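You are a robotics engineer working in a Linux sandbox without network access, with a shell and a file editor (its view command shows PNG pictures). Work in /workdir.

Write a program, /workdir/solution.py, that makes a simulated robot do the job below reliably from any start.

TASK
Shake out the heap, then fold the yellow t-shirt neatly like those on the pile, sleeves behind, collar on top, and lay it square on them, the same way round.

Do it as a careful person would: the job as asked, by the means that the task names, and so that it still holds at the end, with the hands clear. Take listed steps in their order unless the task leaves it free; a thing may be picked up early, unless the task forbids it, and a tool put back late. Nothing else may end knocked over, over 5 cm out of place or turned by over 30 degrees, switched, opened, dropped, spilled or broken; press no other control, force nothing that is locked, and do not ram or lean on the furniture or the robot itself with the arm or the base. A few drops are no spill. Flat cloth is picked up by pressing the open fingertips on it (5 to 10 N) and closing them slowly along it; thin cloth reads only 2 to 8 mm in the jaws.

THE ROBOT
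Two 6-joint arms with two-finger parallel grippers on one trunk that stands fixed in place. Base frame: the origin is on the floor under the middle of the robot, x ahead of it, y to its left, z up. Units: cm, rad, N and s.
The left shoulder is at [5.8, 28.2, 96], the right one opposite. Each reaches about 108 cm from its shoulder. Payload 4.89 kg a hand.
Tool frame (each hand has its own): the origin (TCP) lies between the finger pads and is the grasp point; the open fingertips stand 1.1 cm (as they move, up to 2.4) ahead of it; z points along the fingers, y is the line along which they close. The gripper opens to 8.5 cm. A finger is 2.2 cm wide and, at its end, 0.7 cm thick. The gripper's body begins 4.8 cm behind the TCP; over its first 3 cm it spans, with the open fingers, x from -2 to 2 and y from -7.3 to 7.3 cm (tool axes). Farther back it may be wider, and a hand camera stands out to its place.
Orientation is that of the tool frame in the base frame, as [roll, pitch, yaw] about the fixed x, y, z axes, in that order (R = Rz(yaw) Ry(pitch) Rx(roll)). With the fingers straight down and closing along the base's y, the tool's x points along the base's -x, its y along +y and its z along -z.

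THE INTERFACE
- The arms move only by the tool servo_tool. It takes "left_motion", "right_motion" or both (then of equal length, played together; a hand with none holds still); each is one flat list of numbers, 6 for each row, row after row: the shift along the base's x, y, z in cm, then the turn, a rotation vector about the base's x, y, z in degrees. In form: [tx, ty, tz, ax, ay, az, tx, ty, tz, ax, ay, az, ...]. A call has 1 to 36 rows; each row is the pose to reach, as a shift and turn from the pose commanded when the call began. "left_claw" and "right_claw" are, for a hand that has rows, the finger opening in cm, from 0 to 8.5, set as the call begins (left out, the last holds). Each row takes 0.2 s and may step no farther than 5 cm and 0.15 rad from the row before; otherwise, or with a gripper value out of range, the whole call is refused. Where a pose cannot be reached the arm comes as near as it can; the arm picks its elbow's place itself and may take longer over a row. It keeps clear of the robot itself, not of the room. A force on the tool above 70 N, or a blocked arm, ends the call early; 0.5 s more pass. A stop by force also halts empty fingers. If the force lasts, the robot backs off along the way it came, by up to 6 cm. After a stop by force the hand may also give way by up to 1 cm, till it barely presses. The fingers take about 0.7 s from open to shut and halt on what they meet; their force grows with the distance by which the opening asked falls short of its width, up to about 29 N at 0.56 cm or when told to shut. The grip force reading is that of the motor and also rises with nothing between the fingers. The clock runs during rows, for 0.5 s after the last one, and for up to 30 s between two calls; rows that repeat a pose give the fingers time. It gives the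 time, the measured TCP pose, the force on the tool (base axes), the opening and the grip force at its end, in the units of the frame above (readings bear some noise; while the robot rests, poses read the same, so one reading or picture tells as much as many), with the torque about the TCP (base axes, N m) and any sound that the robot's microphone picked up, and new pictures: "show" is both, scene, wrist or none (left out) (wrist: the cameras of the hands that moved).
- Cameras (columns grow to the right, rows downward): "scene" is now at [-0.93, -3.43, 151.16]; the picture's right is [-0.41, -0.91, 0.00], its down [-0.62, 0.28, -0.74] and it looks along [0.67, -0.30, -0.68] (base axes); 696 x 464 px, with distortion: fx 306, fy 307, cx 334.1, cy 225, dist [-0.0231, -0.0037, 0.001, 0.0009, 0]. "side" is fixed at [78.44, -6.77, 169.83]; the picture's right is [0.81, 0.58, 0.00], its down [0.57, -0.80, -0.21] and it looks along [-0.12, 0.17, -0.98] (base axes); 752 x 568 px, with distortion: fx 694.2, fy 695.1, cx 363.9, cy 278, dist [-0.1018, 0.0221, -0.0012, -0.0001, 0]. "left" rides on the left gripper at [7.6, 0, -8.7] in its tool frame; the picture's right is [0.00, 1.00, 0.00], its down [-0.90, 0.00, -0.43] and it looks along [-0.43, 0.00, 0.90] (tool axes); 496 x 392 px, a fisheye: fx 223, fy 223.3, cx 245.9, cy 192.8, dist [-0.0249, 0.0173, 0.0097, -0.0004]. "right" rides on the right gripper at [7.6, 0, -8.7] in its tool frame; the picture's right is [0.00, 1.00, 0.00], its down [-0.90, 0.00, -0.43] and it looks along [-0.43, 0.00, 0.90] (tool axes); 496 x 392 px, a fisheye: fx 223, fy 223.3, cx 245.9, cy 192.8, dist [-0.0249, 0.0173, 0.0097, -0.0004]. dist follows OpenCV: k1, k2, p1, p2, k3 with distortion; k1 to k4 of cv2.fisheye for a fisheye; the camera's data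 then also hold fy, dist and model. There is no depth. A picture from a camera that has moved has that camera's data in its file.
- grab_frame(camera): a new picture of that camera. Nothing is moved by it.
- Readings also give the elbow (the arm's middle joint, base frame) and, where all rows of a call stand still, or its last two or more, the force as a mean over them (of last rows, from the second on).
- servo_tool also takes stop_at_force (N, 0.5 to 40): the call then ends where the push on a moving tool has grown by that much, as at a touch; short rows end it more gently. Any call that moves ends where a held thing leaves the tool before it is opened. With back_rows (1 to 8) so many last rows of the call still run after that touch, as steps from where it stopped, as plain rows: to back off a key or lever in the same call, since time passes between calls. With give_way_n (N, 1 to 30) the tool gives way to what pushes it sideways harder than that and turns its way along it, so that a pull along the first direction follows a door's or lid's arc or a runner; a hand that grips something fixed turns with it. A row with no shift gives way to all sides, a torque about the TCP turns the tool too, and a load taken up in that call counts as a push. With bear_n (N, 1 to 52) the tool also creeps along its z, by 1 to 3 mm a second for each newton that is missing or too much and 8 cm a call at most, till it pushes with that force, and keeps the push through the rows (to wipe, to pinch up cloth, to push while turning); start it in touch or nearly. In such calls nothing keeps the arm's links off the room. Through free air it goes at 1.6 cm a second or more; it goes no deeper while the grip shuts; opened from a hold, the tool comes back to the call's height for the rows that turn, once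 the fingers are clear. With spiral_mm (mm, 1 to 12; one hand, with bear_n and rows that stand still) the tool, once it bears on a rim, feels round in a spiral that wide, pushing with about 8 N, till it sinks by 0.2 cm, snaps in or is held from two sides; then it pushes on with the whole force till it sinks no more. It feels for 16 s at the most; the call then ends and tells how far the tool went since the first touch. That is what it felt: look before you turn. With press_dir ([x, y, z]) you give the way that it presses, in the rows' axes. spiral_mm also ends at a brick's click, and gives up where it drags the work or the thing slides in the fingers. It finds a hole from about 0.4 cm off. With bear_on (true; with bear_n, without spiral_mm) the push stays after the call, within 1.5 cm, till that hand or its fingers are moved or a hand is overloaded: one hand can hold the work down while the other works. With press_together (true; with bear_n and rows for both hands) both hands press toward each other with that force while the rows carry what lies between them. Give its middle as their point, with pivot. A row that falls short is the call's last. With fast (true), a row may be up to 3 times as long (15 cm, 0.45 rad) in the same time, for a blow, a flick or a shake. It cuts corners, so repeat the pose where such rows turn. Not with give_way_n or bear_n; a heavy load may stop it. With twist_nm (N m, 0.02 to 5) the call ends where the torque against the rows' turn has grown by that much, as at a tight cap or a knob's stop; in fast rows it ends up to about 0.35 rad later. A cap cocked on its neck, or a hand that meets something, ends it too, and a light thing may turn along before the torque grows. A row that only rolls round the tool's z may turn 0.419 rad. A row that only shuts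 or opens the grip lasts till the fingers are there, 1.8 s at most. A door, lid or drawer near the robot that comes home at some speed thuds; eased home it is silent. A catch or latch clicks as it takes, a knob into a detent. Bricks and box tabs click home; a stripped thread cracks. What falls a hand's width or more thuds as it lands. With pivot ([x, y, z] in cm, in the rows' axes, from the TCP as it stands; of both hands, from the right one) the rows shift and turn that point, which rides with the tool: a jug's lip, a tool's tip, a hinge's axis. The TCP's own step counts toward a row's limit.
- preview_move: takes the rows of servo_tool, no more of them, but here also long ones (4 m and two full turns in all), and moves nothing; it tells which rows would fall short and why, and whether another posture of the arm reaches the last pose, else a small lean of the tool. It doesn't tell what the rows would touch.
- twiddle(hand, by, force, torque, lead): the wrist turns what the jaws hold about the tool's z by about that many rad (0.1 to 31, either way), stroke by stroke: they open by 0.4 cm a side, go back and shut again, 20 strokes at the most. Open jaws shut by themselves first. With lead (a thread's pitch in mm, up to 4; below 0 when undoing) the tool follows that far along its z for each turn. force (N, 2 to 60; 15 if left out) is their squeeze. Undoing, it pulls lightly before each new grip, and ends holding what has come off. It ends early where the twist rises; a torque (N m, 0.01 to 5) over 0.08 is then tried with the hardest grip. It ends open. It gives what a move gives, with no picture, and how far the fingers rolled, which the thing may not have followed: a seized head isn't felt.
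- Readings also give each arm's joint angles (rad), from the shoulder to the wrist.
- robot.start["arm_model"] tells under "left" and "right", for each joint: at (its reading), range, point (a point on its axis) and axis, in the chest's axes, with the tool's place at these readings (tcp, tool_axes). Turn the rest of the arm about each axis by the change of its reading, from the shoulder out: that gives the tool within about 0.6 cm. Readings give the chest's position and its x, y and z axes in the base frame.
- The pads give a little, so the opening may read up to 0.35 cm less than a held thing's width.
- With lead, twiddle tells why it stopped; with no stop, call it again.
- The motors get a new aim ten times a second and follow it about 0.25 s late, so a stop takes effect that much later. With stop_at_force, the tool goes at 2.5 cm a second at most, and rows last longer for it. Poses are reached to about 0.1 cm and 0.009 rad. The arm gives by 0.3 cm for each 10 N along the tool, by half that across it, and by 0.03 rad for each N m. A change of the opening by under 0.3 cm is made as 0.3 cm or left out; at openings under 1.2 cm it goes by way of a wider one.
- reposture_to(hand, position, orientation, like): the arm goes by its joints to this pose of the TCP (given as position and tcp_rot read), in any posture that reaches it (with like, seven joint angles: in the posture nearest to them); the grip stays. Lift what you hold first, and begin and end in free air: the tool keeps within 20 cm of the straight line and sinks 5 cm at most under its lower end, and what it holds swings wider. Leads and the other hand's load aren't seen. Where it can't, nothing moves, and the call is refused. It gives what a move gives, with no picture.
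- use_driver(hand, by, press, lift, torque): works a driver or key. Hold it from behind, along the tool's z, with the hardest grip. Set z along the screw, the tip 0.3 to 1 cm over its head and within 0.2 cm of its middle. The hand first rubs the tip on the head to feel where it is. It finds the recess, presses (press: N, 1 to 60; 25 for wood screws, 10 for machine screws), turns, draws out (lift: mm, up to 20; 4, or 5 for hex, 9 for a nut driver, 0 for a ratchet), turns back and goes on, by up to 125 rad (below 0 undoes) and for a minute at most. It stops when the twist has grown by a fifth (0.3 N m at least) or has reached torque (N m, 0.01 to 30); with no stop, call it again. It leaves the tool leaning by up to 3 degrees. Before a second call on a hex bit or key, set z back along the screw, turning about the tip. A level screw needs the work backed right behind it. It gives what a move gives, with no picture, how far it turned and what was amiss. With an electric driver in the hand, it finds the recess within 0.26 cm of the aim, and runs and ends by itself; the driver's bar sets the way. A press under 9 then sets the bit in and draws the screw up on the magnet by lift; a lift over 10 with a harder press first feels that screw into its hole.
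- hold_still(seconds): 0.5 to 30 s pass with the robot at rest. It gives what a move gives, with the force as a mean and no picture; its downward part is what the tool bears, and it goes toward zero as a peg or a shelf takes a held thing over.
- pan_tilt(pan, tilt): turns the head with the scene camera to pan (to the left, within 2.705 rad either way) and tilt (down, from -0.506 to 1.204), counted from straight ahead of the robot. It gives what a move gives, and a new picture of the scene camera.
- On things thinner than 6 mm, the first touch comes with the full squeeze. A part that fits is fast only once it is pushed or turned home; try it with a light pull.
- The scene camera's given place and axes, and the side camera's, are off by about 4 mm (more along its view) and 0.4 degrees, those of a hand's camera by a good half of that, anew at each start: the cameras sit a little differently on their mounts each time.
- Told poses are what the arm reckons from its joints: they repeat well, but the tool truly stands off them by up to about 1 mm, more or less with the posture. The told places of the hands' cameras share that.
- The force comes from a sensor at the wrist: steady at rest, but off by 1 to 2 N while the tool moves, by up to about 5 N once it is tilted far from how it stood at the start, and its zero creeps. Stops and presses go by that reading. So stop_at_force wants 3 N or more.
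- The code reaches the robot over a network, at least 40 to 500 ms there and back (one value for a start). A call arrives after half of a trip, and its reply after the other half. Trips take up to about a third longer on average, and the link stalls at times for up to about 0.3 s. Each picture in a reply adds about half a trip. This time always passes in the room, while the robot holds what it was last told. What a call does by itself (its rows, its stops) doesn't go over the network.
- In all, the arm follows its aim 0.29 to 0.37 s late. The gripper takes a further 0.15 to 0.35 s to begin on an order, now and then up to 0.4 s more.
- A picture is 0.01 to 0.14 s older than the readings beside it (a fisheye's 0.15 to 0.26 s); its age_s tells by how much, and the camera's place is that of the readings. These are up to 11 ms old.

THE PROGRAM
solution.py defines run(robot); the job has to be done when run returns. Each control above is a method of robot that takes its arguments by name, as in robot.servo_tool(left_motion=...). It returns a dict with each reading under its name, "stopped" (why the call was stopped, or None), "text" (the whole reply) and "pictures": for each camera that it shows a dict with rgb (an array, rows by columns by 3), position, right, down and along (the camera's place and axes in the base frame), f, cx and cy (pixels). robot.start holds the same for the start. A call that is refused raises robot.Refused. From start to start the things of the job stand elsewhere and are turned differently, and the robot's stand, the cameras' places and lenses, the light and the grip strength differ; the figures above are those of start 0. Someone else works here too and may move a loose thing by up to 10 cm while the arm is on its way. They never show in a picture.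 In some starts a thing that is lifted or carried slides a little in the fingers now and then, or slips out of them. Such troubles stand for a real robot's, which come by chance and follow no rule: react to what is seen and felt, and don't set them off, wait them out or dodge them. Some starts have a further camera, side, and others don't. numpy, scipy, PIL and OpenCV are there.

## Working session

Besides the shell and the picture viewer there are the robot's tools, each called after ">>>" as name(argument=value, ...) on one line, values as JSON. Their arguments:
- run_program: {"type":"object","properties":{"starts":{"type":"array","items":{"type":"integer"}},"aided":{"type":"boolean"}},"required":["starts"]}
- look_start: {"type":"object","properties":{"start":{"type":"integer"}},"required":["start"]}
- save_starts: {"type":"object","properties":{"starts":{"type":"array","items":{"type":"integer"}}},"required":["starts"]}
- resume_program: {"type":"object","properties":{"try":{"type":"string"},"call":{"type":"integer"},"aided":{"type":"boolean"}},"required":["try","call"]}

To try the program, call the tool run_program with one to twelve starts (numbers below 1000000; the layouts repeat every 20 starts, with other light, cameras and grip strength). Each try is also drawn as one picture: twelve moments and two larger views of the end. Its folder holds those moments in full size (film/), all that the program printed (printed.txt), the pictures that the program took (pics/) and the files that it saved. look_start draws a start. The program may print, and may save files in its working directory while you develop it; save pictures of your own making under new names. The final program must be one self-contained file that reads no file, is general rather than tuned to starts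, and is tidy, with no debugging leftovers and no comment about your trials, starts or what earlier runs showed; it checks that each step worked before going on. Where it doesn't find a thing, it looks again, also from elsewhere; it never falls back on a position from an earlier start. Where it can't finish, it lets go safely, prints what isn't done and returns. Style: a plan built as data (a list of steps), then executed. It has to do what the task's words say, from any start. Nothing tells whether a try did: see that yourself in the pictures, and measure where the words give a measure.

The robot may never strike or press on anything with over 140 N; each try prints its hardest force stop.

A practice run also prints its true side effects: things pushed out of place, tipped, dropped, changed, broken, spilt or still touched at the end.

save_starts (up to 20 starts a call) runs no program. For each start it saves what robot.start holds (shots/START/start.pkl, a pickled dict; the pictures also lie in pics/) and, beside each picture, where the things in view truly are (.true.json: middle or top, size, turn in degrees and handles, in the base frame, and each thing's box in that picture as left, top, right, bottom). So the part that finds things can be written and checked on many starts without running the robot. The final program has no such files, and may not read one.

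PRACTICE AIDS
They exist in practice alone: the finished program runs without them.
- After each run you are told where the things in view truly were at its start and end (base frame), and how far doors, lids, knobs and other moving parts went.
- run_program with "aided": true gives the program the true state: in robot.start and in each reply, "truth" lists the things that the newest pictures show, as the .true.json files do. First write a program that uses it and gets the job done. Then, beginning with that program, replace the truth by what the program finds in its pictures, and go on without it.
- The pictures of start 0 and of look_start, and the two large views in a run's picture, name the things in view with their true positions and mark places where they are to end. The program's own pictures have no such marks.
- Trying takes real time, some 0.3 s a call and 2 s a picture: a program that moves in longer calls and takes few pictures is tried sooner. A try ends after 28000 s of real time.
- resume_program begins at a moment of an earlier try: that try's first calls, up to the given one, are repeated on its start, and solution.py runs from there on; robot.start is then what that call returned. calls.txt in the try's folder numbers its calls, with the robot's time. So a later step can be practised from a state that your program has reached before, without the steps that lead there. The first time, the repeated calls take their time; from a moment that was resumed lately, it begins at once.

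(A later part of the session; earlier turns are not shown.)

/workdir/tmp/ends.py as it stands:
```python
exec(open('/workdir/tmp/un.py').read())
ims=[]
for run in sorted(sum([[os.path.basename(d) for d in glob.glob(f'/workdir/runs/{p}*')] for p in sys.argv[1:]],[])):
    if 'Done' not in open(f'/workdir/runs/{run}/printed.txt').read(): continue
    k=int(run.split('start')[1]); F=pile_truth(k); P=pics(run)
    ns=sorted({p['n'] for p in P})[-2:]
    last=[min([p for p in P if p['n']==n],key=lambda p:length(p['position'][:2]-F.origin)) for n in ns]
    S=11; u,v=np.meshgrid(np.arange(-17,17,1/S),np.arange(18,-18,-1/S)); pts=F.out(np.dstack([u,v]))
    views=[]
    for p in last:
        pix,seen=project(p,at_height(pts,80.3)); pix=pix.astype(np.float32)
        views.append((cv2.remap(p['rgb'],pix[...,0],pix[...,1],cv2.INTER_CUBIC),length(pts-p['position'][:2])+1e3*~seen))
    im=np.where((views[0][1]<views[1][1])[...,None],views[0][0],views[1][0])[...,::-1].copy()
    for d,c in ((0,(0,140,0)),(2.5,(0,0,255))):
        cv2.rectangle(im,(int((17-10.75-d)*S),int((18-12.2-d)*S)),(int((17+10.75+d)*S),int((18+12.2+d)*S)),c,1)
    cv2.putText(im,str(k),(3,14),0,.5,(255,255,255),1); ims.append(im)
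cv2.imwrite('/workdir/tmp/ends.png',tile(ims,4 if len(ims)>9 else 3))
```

```bash
cd /workdir; python3 tmp/ends.py 020; cat tmp/looks.py; cat tmp/un.py
```

```text
exec(open('/workdir/tmp/un.py').read())
run=sys.argv[1]; lo,hi=(int(sys.argv[2]),int(sys.argv[3])) if len(sys.argv)>3 else (4,9999)
k=int(run.split('start')[1]); F=pile_truth(k); P=pics(run); ims=[]
for n in sorted({p['n'] for p in P}):
    if not lo<=n<=hi: continue
    ps=[p for p in P if p['n']==n]
    low=[p for p in ps if p['position'][2]<103]
    if low:
        continue
    def score(p):
        s=Sight(Grid(p['position'][:2]+0,50,1),p,74.9); m=s.yellow&(length(s.grid.points-F.origin)>20)
        return (m.sum()/(1+length(s.grid.points[m].mean(0)-p['position'][:2])/20),s.grid.points[m].mean(0)) if m.any() else (0,p['position'][:2])
    p=max(ps,key=lambda p:score(p)[0]); g=Grid(score(p)[1],42,3.5); s=Sight(g,p,74.9)
    im=s.image.clip(0,255).astype(np.uint8)[...,::-1].copy(); im[~s.seen]//=2
    nxt=[q for q in P if q['n']==min([q['n'] for q in P if q['n']>n],default=-1) and q['position'][2]<103]
    for q in nxt:
        x=-(0.43*q['along']+0.9*q['down']); z=0.9*q['along']-0.43*q['down']; tcp=q['position']-7.6*x+8.7*z
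        cv2.line(im,px(g,tcp[:2]+1.6*z[:2]-2*q['right'][:2]),px(g,tcp[:2]+1.6*z[:2]+2*q['right'][:2]),(255,0,0) if q['cam']=='left' else (0,0,255),2)
    cv2.putText(im,f"{n} {p['cam']} {g.corner[0]-42:.0f},{g.corner[1]-42:.0f}",(3,14),0,.45,(255,255,255),1); ims.append(im)
cv2.imwrite('/workdir/tmp/looks.png',tile(ims,5 if len(ims)>12 else 4)); print(len(ims))
# helpers for unaided runs
import sys,glob,json,os,numpy as np,cv2
exec(''.join(open(f).read() for f in sorted(glob.glob('/workdir/src/*.py'))))
def pics(run):
    out=[]
    for f in sorted(glob.glob(f'/workdir/runs/{run}/pics/*_*.json')):
        n,cam=os.path.basename(f)[:-5].split('_')
        if cam not in HANDS: continue
        p=json.load(open(f)); p={k:(np.array(v) if isinstance(v,list) else v) for k,v in p.items()}
        p['rgb']=cv2.imread(f[:-5]+'.png')[...,::-1].copy(); p['opening']=8.5; p['ground']=ground_tint(p); p['n']=int(n); p['cam']=cam
        out.append(p)
    return out
def pile_truth(k):
    tj=json.load(open(glob.glob(f'/workdir/shots/{k%20}/**/*scene*.true.json',recursive=True)[0])); tj=tj if isinstance(tj,list) else tj.get('things',tj)
    P=max([t for t in tj if t['name'].startswith('folded')],key=lambda t:t.get('middle',t.get('centre'))[2])
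    return Frame(P.get('middle',P.get('centre'))[:2],[v for kk,v in P.items() if 'turn' in kk or 'yaw' in kk][0]+90)
def px(g,P): return tuple(int(round(v)) for v in g.cells(np.asarray(P,float))[::-1])
def tile(ims,cols):
    h,w=ims[0].shape[:2]; ims=ims+[np.zeros_like(ims[0])]*(-len(ims)%cols)
    return np.vstack([np.hstack(ims[i:i+cols]) for i in range(0,len(ims),cols)])
sys.path.insert(0,'/workdir'); from fake import Fake
import pickle
def tcp_pose(q,job):
    y=q['right']; x=-(0.43*q['along']+0.9*q['down']); z=0.9*q['along']-0.43*q['down']; R=Rotation.from_matrix(np.stack([unit(x),y,unit(z)],1))
    h=q['cam']; job.body.state=dict(job.body.state); job.body.state[h+'_position']=list(q['position']-7.6*unit(x)+8.7*unit(z)); job.body.state[h+'_tcp_rot']=list(R.as_euler('xyz'))
    return job.body.pose(h)
def replay(run):
    k=int(run.split('start')[1]); P=pics(run); job=Job(Fake(k)); get=lambda n,c:[p for p in P if p['n']==n and p['cam']==c][0]
    c=f'/workdir/tmp/room_{run}.pkl'
    if os.path.exists(c):
        d=pickle.load(open(c,'rb')); room=Room(**{**d,'board':Frame(*d['board'])})
    else:
        ns=sorted({p['n'] for p in P}); n1=[n for n in ns if n and abs(tcp_pose(get(n,'left'),job)[2]-121)<1.5 and abs(tcp_pose(get(n,'right'),job)[2]-121)<1.5][0]
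        room,_=survey([get(ns[ns.index(n1)-1],'left'),get(n1,'left'),get(n1,'right')],pile_truth(k).origin)
        room.pile_top+=73.6-room.height; room.height=73.6
        pickle.dump({**vars(room),'board':(room.board.origin,room.board.yaw)},open(c,'wb'))
    job.room=job.body.room=room; job.hands=Hands(job.body,job.eyes); job.let_go=np.zeros((2,2))
    def shirt(n,cam='left'):
        p=get(n,cam); s=Sight(Grid(p['position'][:2],60,1),p,74.5); m=job.eyes.cloth_in(s)
        s=Sight(Grid(s.grid.points[m].mean(0),48,4),p,74.5); return Shirt(s,job.eyes.cloth_in(s),job.eyes.pile_in(s))
    return job,P,get,shirt
```

View /workdir/tmp/ends.png

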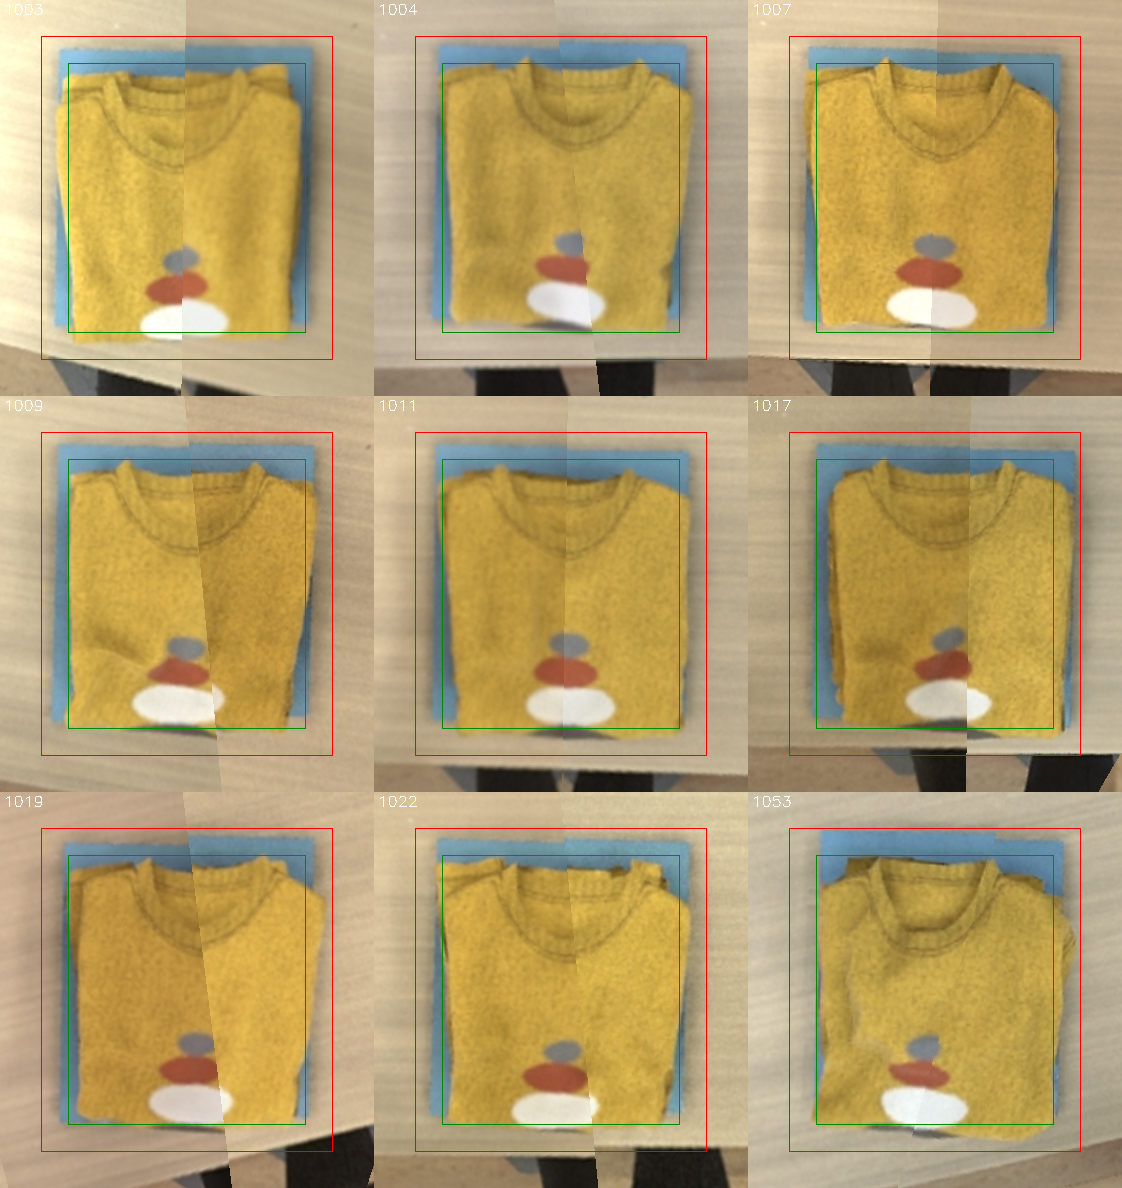

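```bash
cd /workdir && python3 tmp/looks.py 020_start1005 && cp tmp/looks.png tmp/l1005.png && python3 tmp/looks.py 020_start1014 && cp tmp/looks.png tmp/l1014.png && python3 tmp/looks.py 020_start1073 && cp tmp/looks.png tmp/l1073.png
```

```text
40
44
50
```

View /workdir/tmp/l1005.png

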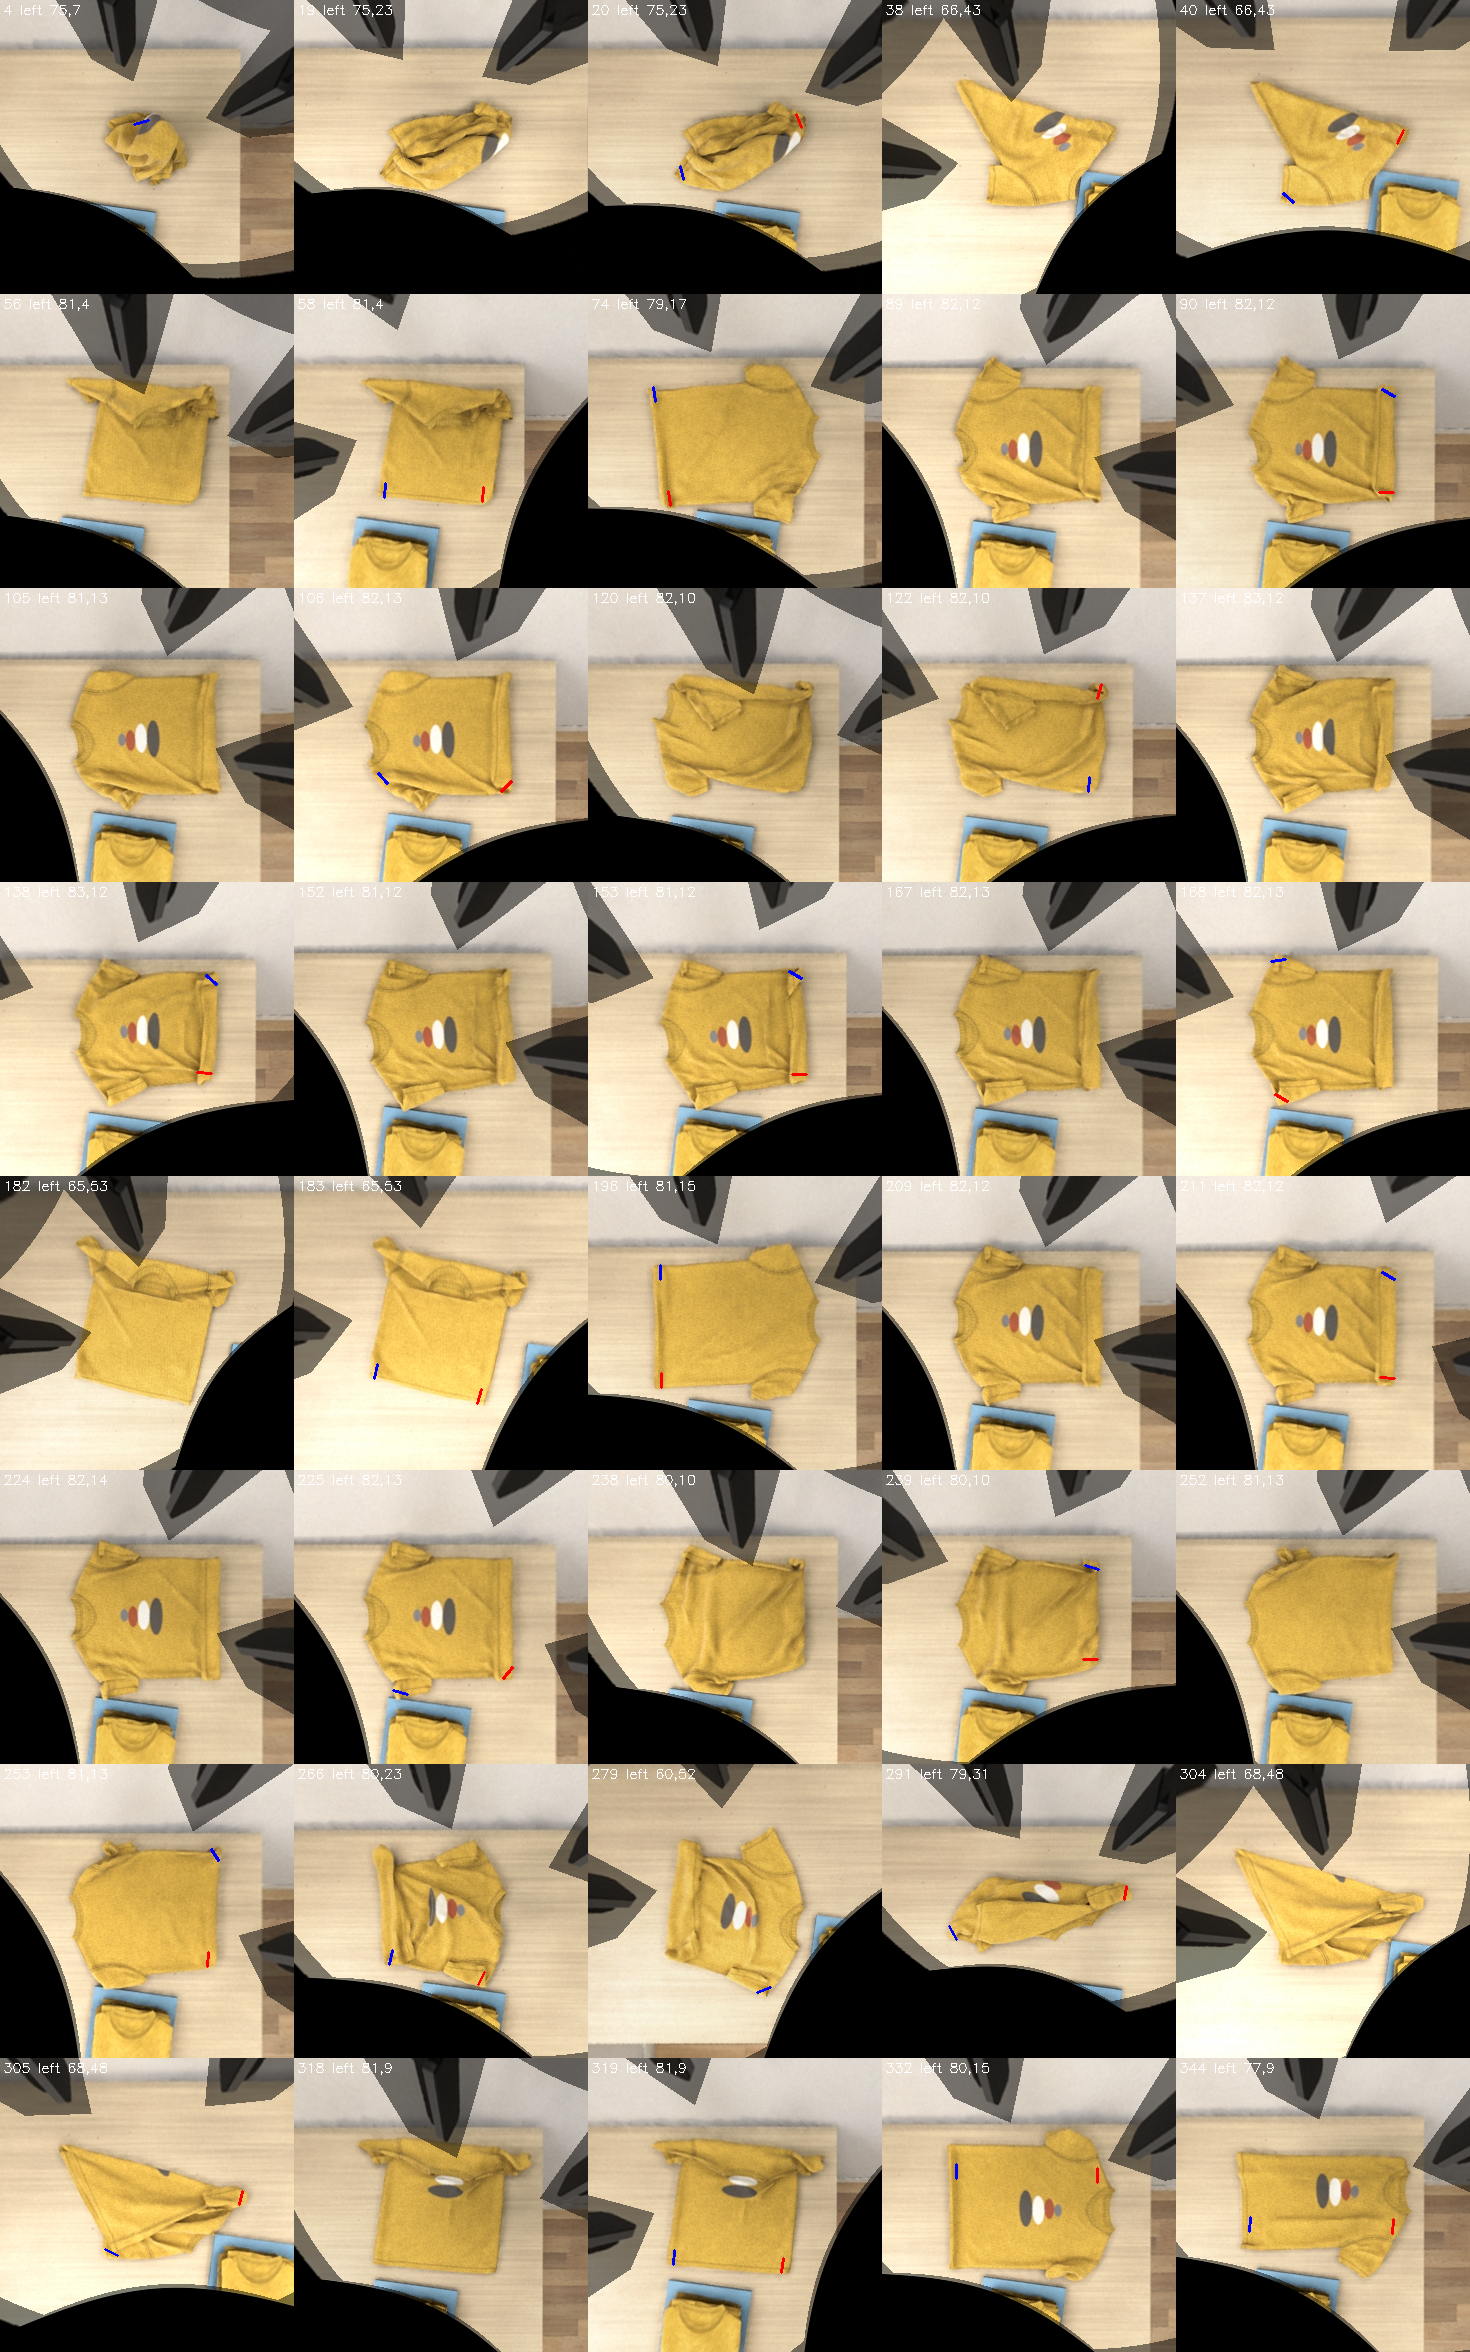

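View /workdir/tmp/l1014.png

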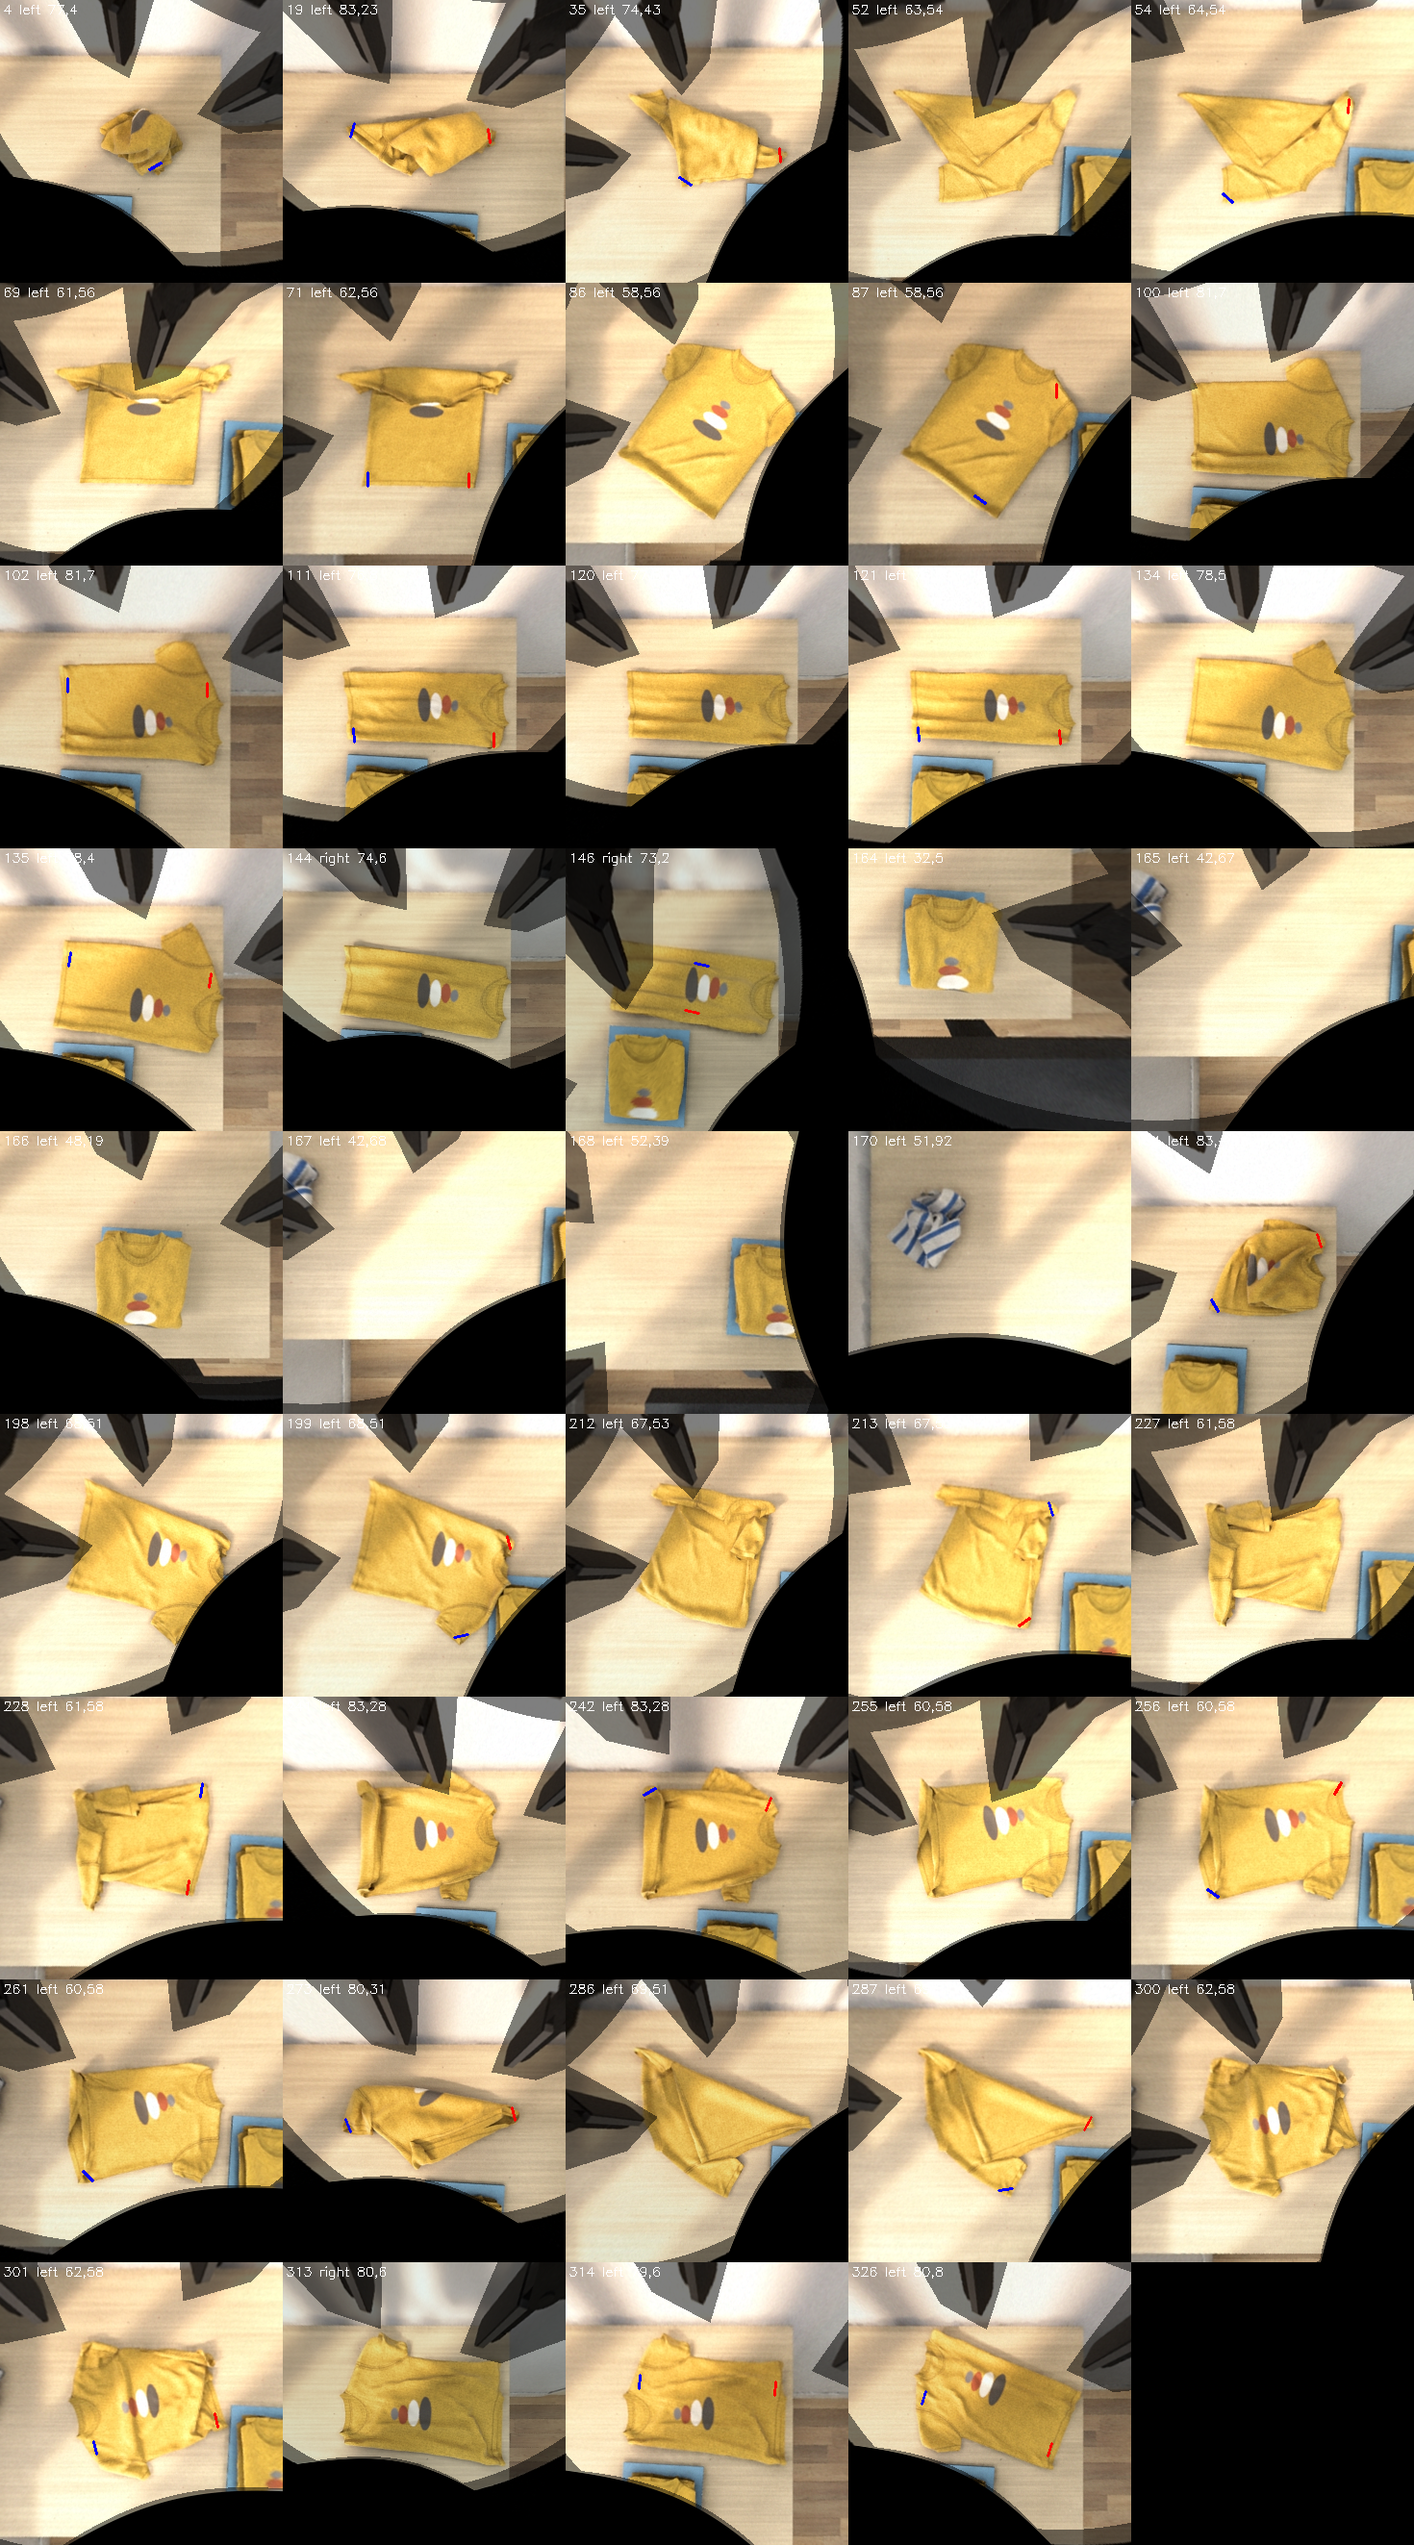

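View /workdir/tmp/l1073.png

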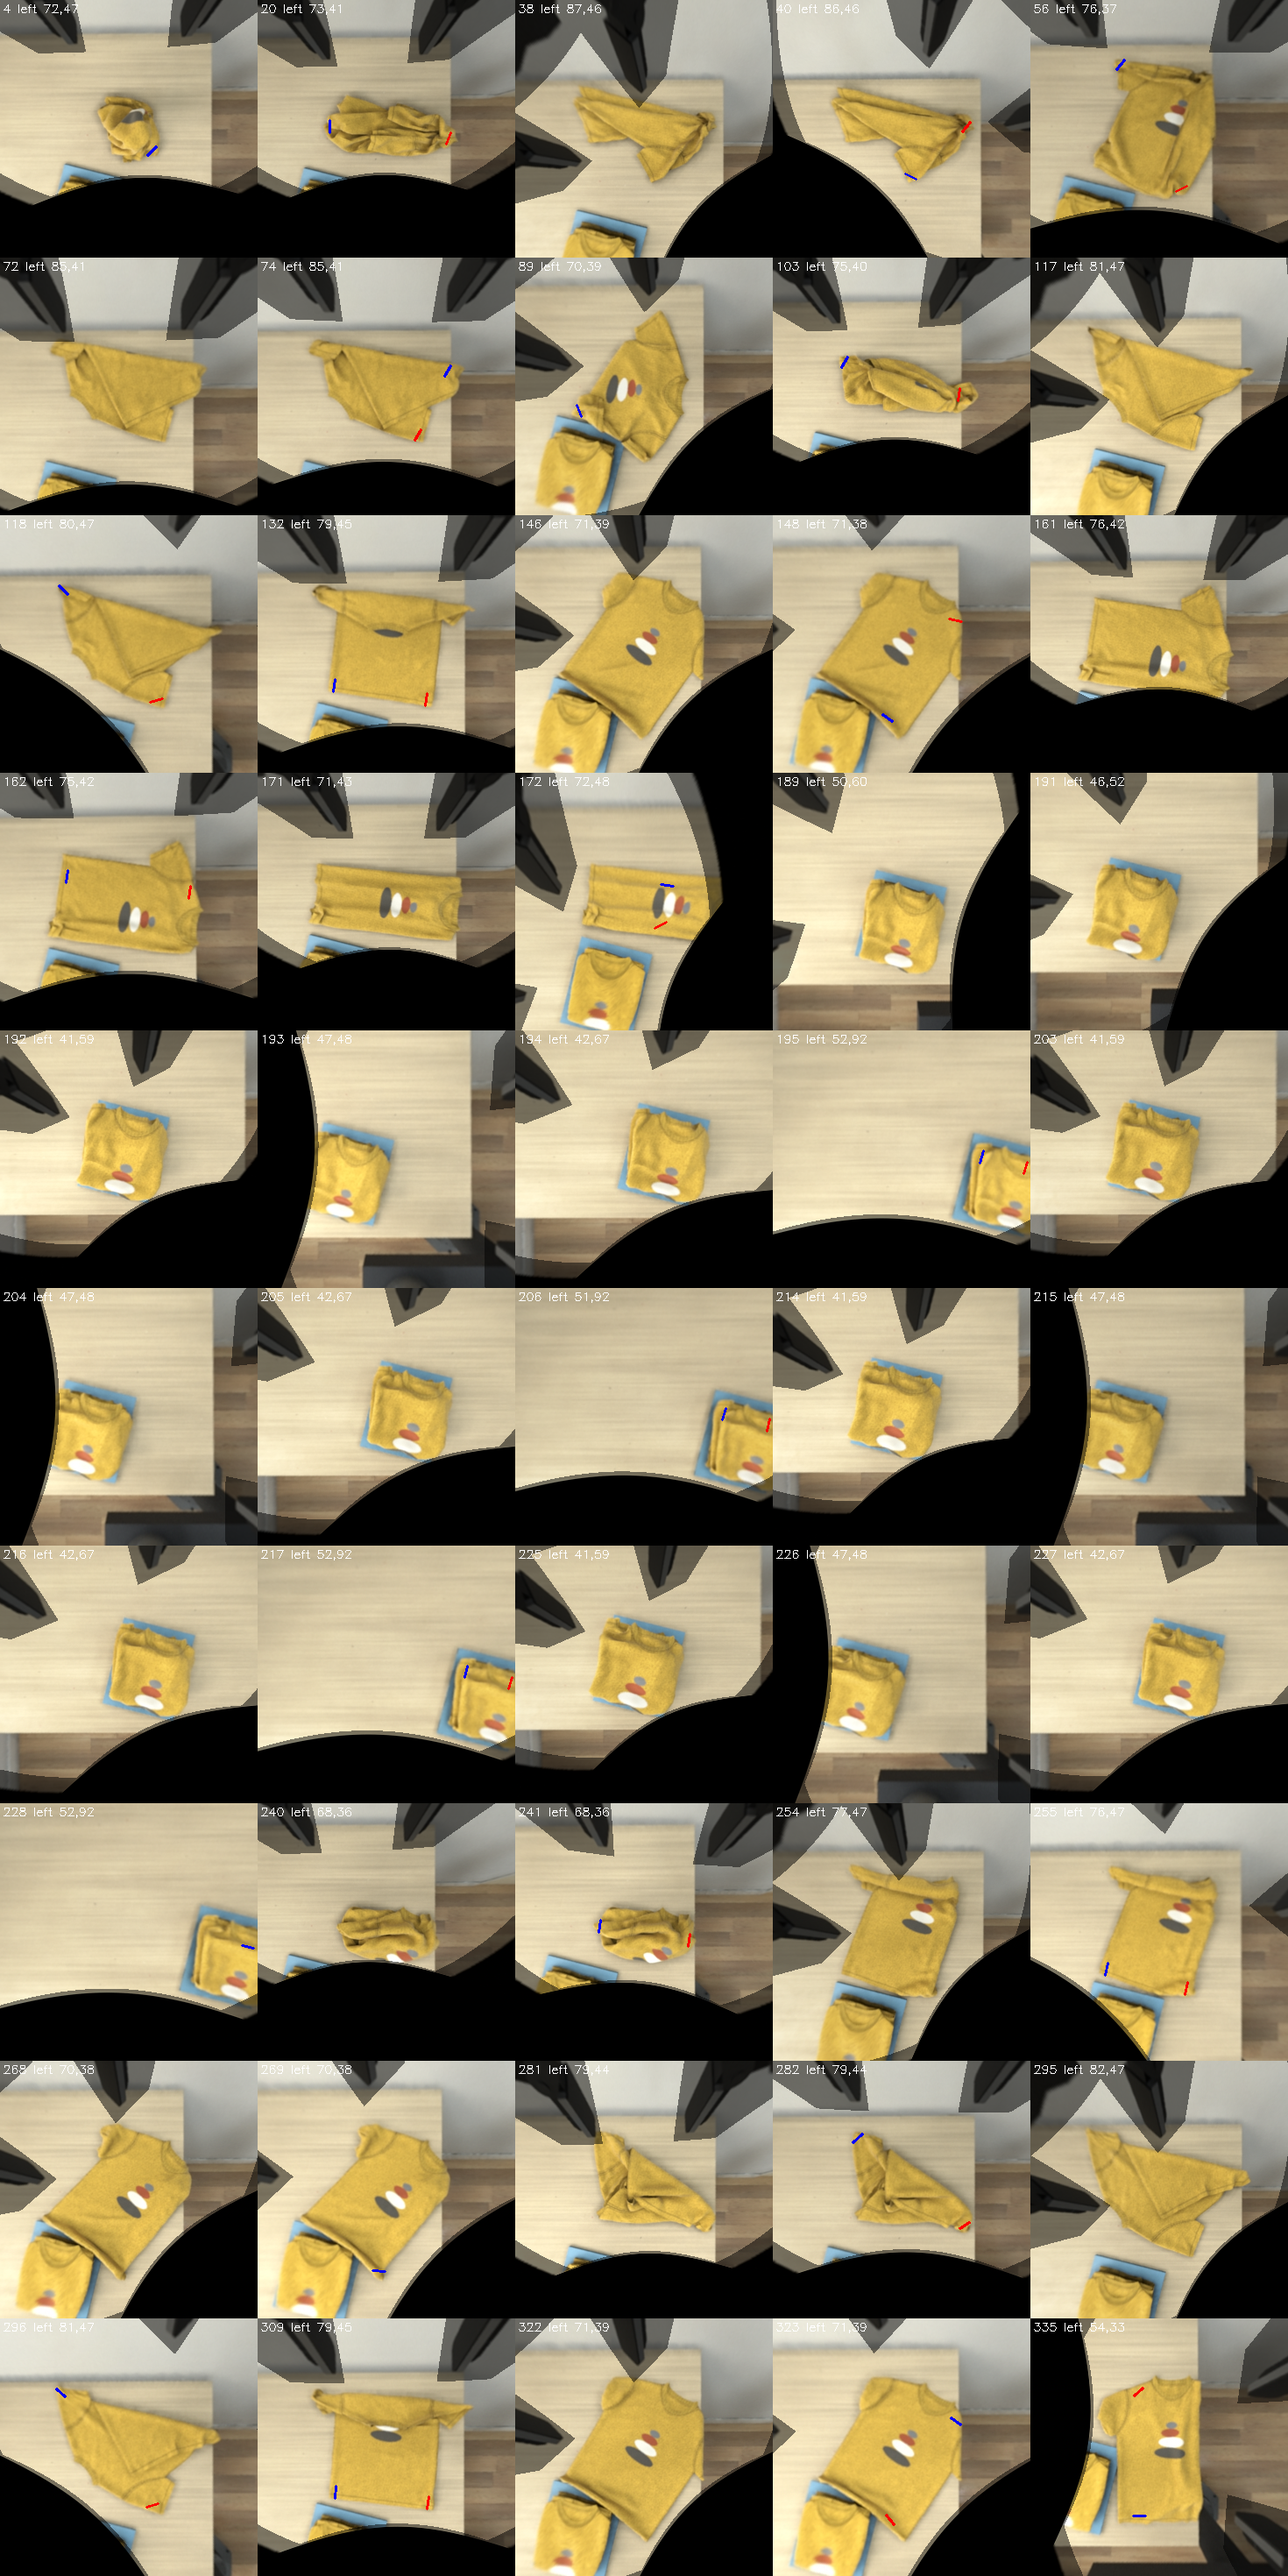

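```bash
cd /workdir && cat tmp/chain.py; python3 tmp/chain.py 020_start1014 020_start1073 020_start1053; grep -n -i -B6 -A3 "blocked" runs/020_start1014/calls.txt | cut -c1-330
```

```text
# the looks before E and F and the pile after F, for unaided runs
exec(open('/workdir/tmp/un.py').read())
rows=[]
for run in sys.argv[1:]:
    job,P,get,shirt=replay(run); k=int(run.split('start')[1]); F=pile_truth(k); ims=[]
    for n in sorted({p['n'] for p in P if p['n']>30}):
        for cam in HANDS:
            p=get(n,cam); t=tcp_pose(p,job)
            if p['position'][2]<103 or length(t[:2]-job.body.parked(cam)[:2])<1.5: continue
            try: s=shirt(n,cam)
            except Exception: s=None
            if s is not None and s.front:
                e=[[np.round(x,1).tolist() for x in s.edge(q)] for q in (-1,1)]
                print(k,n,cam,'at',s.front.out([0,23.5]).round(1),'yaw %.0f size %.1f'%(s.front.yaw,s.size),e)
                S=6; u,v=np.meshgrid(np.arange(-28,28,1/S),np.arange(52,-4,-1/S)); pix,_=project(p,at_height(s.front.out(np.dstack([u,v])),74.5)); pix=pix.astype(np.float32)
                im=cv2.remap(p['rgb'],pix[...,0],pix[...,1],cv2.INTER_CUBIC)[...,::-1].copy(); cv2.line(im,(168,0),(168,335),(0,150,0),1); cv2.putText(im,f'{k} {n}',(3,14),0,.5,(255,255,255),1); ims.append(im)
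            elif length(p['position'][:2]-F.origin)<22:
                S=9; u,v=np.meshgrid((np.arange(336)-168)/S,(168-np.arange(336))/S); pix,_=project(p,at_height(F.out(np.dstack([u,v])),80.3)); pix=pix.astype(np.float32)
                im=cv2.remap(p['rgb'],pix[...,0],pix[...,1],cv2.INTER_CUBIC)[...,::-1].copy(); cv2.rectangle(im,(168-97,168-110),(168+97,168+110),(0,150,0),1); cv2.putText(im,f'{k} {n}',(3,14),0,.5,(255,255,255),1); ims.append(im)
    rows+=ims
cv2.imwrite('/workdir/tmp/a.png',tile(rows,5))
1014 86 left at [58.9 54.7] yaw -35 size 46.5 [[[15.9, 21.2], 5.6], [[16.2, 19.3], 1.4]]
1014 87 left at [58.9 54.6] yaw -35 size 46.5 [[[16.1, 21.0], 5.4], [[16.1, 19.5], 1.9]]
1014 100 left at [75.8  7.5] yaw -90 size 48.1 [[[15.8, 24.2], 6.2], [[8.9, 11.3], 0.3]]
1014 102 left at [75.7  7.3] yaw -90 size 48.2 [[[16.0, 24.0], 5.9], [[8.5, 11.8], 1.0]]
1014 111 left at [76.   7.8] yaw -88 size 48.5 [[[12.2, 9.2], 0.3], [[8.0, 12.6], 0.8]]
1014 120 left at [76.1  8. ] yaw -87 size 48.8 [[[12.2, 8.6], 0.3], [[7.4, 12.4], 0.6]]
1014 121 left at [76.   7.9] yaw -88 size 48.7 [[[12.1, 8.8], 0.2], [[7.3, 12.3], 0.3]]
1014 134 left at [73.   6.5] yaw -97 size 49.3 [[[15.8, 23.9], 6.4], [[8.6, 11.6], 0.4]]
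1014 135 left at [72.9  6.2] yaw -97 size 49.2 [[[15.6, 24.1], 6.3], [[8.5, 11.7], 0.5]]
1014 144 right at [73.7  6.7] yaw -96 size 49.4 [[[11.3, 9.8], 0.2], [[9.2, 12.1], 0.5]]
1014 300 left at [62.2 59.1] yaw 102 size 43.5 [[[12.5, 21.8], 4.3], [[11.4, 23.3], 4.2]]
1014 301 left at [62.2 59. ] yaw 102 size 43.6 [[[12.7, 21.3], 4.4], [[11.3, 22.7], 4.1]]
1014 313 right at [75.5  6. ] yaw 88 size 48.7 [[[13.0, 8.1], 0.6], [[15.4, 23.6], 4.3]]
1014 314 left at [75.3  6.1] yaw 88 size 48.7 [[[12.8, 7.9], 0.5], [[15.5, 23.4], 4.3]]
1014 326 left at [84.3  6. ] yaw 69 size 48.6 [[[15.8, 22.9], 5.5], [[7.8, 9.9], 0.3]]
1073 146 left at [70.2 39. ] yaw -35 size 46.6 [[[16.1, 20.9], 5.1], [[18.6, 15.6], 4.7]]
1073 148 left at [70.6 38.6] yaw -35 size 46.1 [[[16.1, 20.8], 3.5], [[18.4, 15.7], 4.9]]
1073 161 left at [70.2 42.6] yaw -98 size 48.3 [[[15.3, 24.2], 6.4], [[10.4, 7.3], 1.0]]
1073 162 left at [70.2 42.5] yaw -97 size 48.4 [[[15.5, 24.1], 6.1], [[9.7, 9.7], 0.3]]
1073 171 left at [70.6 43. ] yaw -96 size 48.7 [[[10.3, 10.5], 0.3], [[9.3, 10.2], 0.4]]
1073 268 left at [63.9 39.1] yaw -44 size 49.7 [[[15.8, 21.8], 5.3], [[6.4, 15.1], 23.2]]
1073 269 left at [64.4 38.5] yaw -44 size 49.0 [[[15.9, 21.8], 5.5], [[6.9, 14.7], 20.7]]
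1073 322 left at [70.2 38.7] yaw -34 size 46.5 [[[16.3, 21.1], 5.5], [[18.6, 15.3], 4.7]]
1073 323 left at [70.4 38.7] yaw -34 size 46.2 [[[16.3, 20.9], 3.5], [[18.6, 15.5], 4.4]]
1073 335 left at [53.5 28.9] yaw -0 size 47.9 [[[15.6, 23.1], 4.6], [[9.8, 8.9], 0.8]]
1053 251 left at [69.6 38. ] yaw -36 size 45.3 [[[15.4, 20.8], 3.9], [[17.5, 16.5], 3.4]]
1053 253 left at [69.9 37.8] yaw -36 size 44.9 [[[15.2, 20.6], 4.0], [[17.6, 16.7], 3.3]]
1053 265 left at [69.8 41.4] yaw -89 size 47.8 [[[15.1, 24.8], 5.3], [[8.9, 10.2], 0.8]]
1053 266 left at [69.6 41.3] yaw -89 size 47.8 [[[15.2, 24.8], 5.7], [[9.2, 10.7], 0.9]]
1053 274 left at [71.1 40.7] yaw -91 size 46.9 [[[8.1, 9.3], 0.6], [[11.7, 10.6], 0.8]]
```

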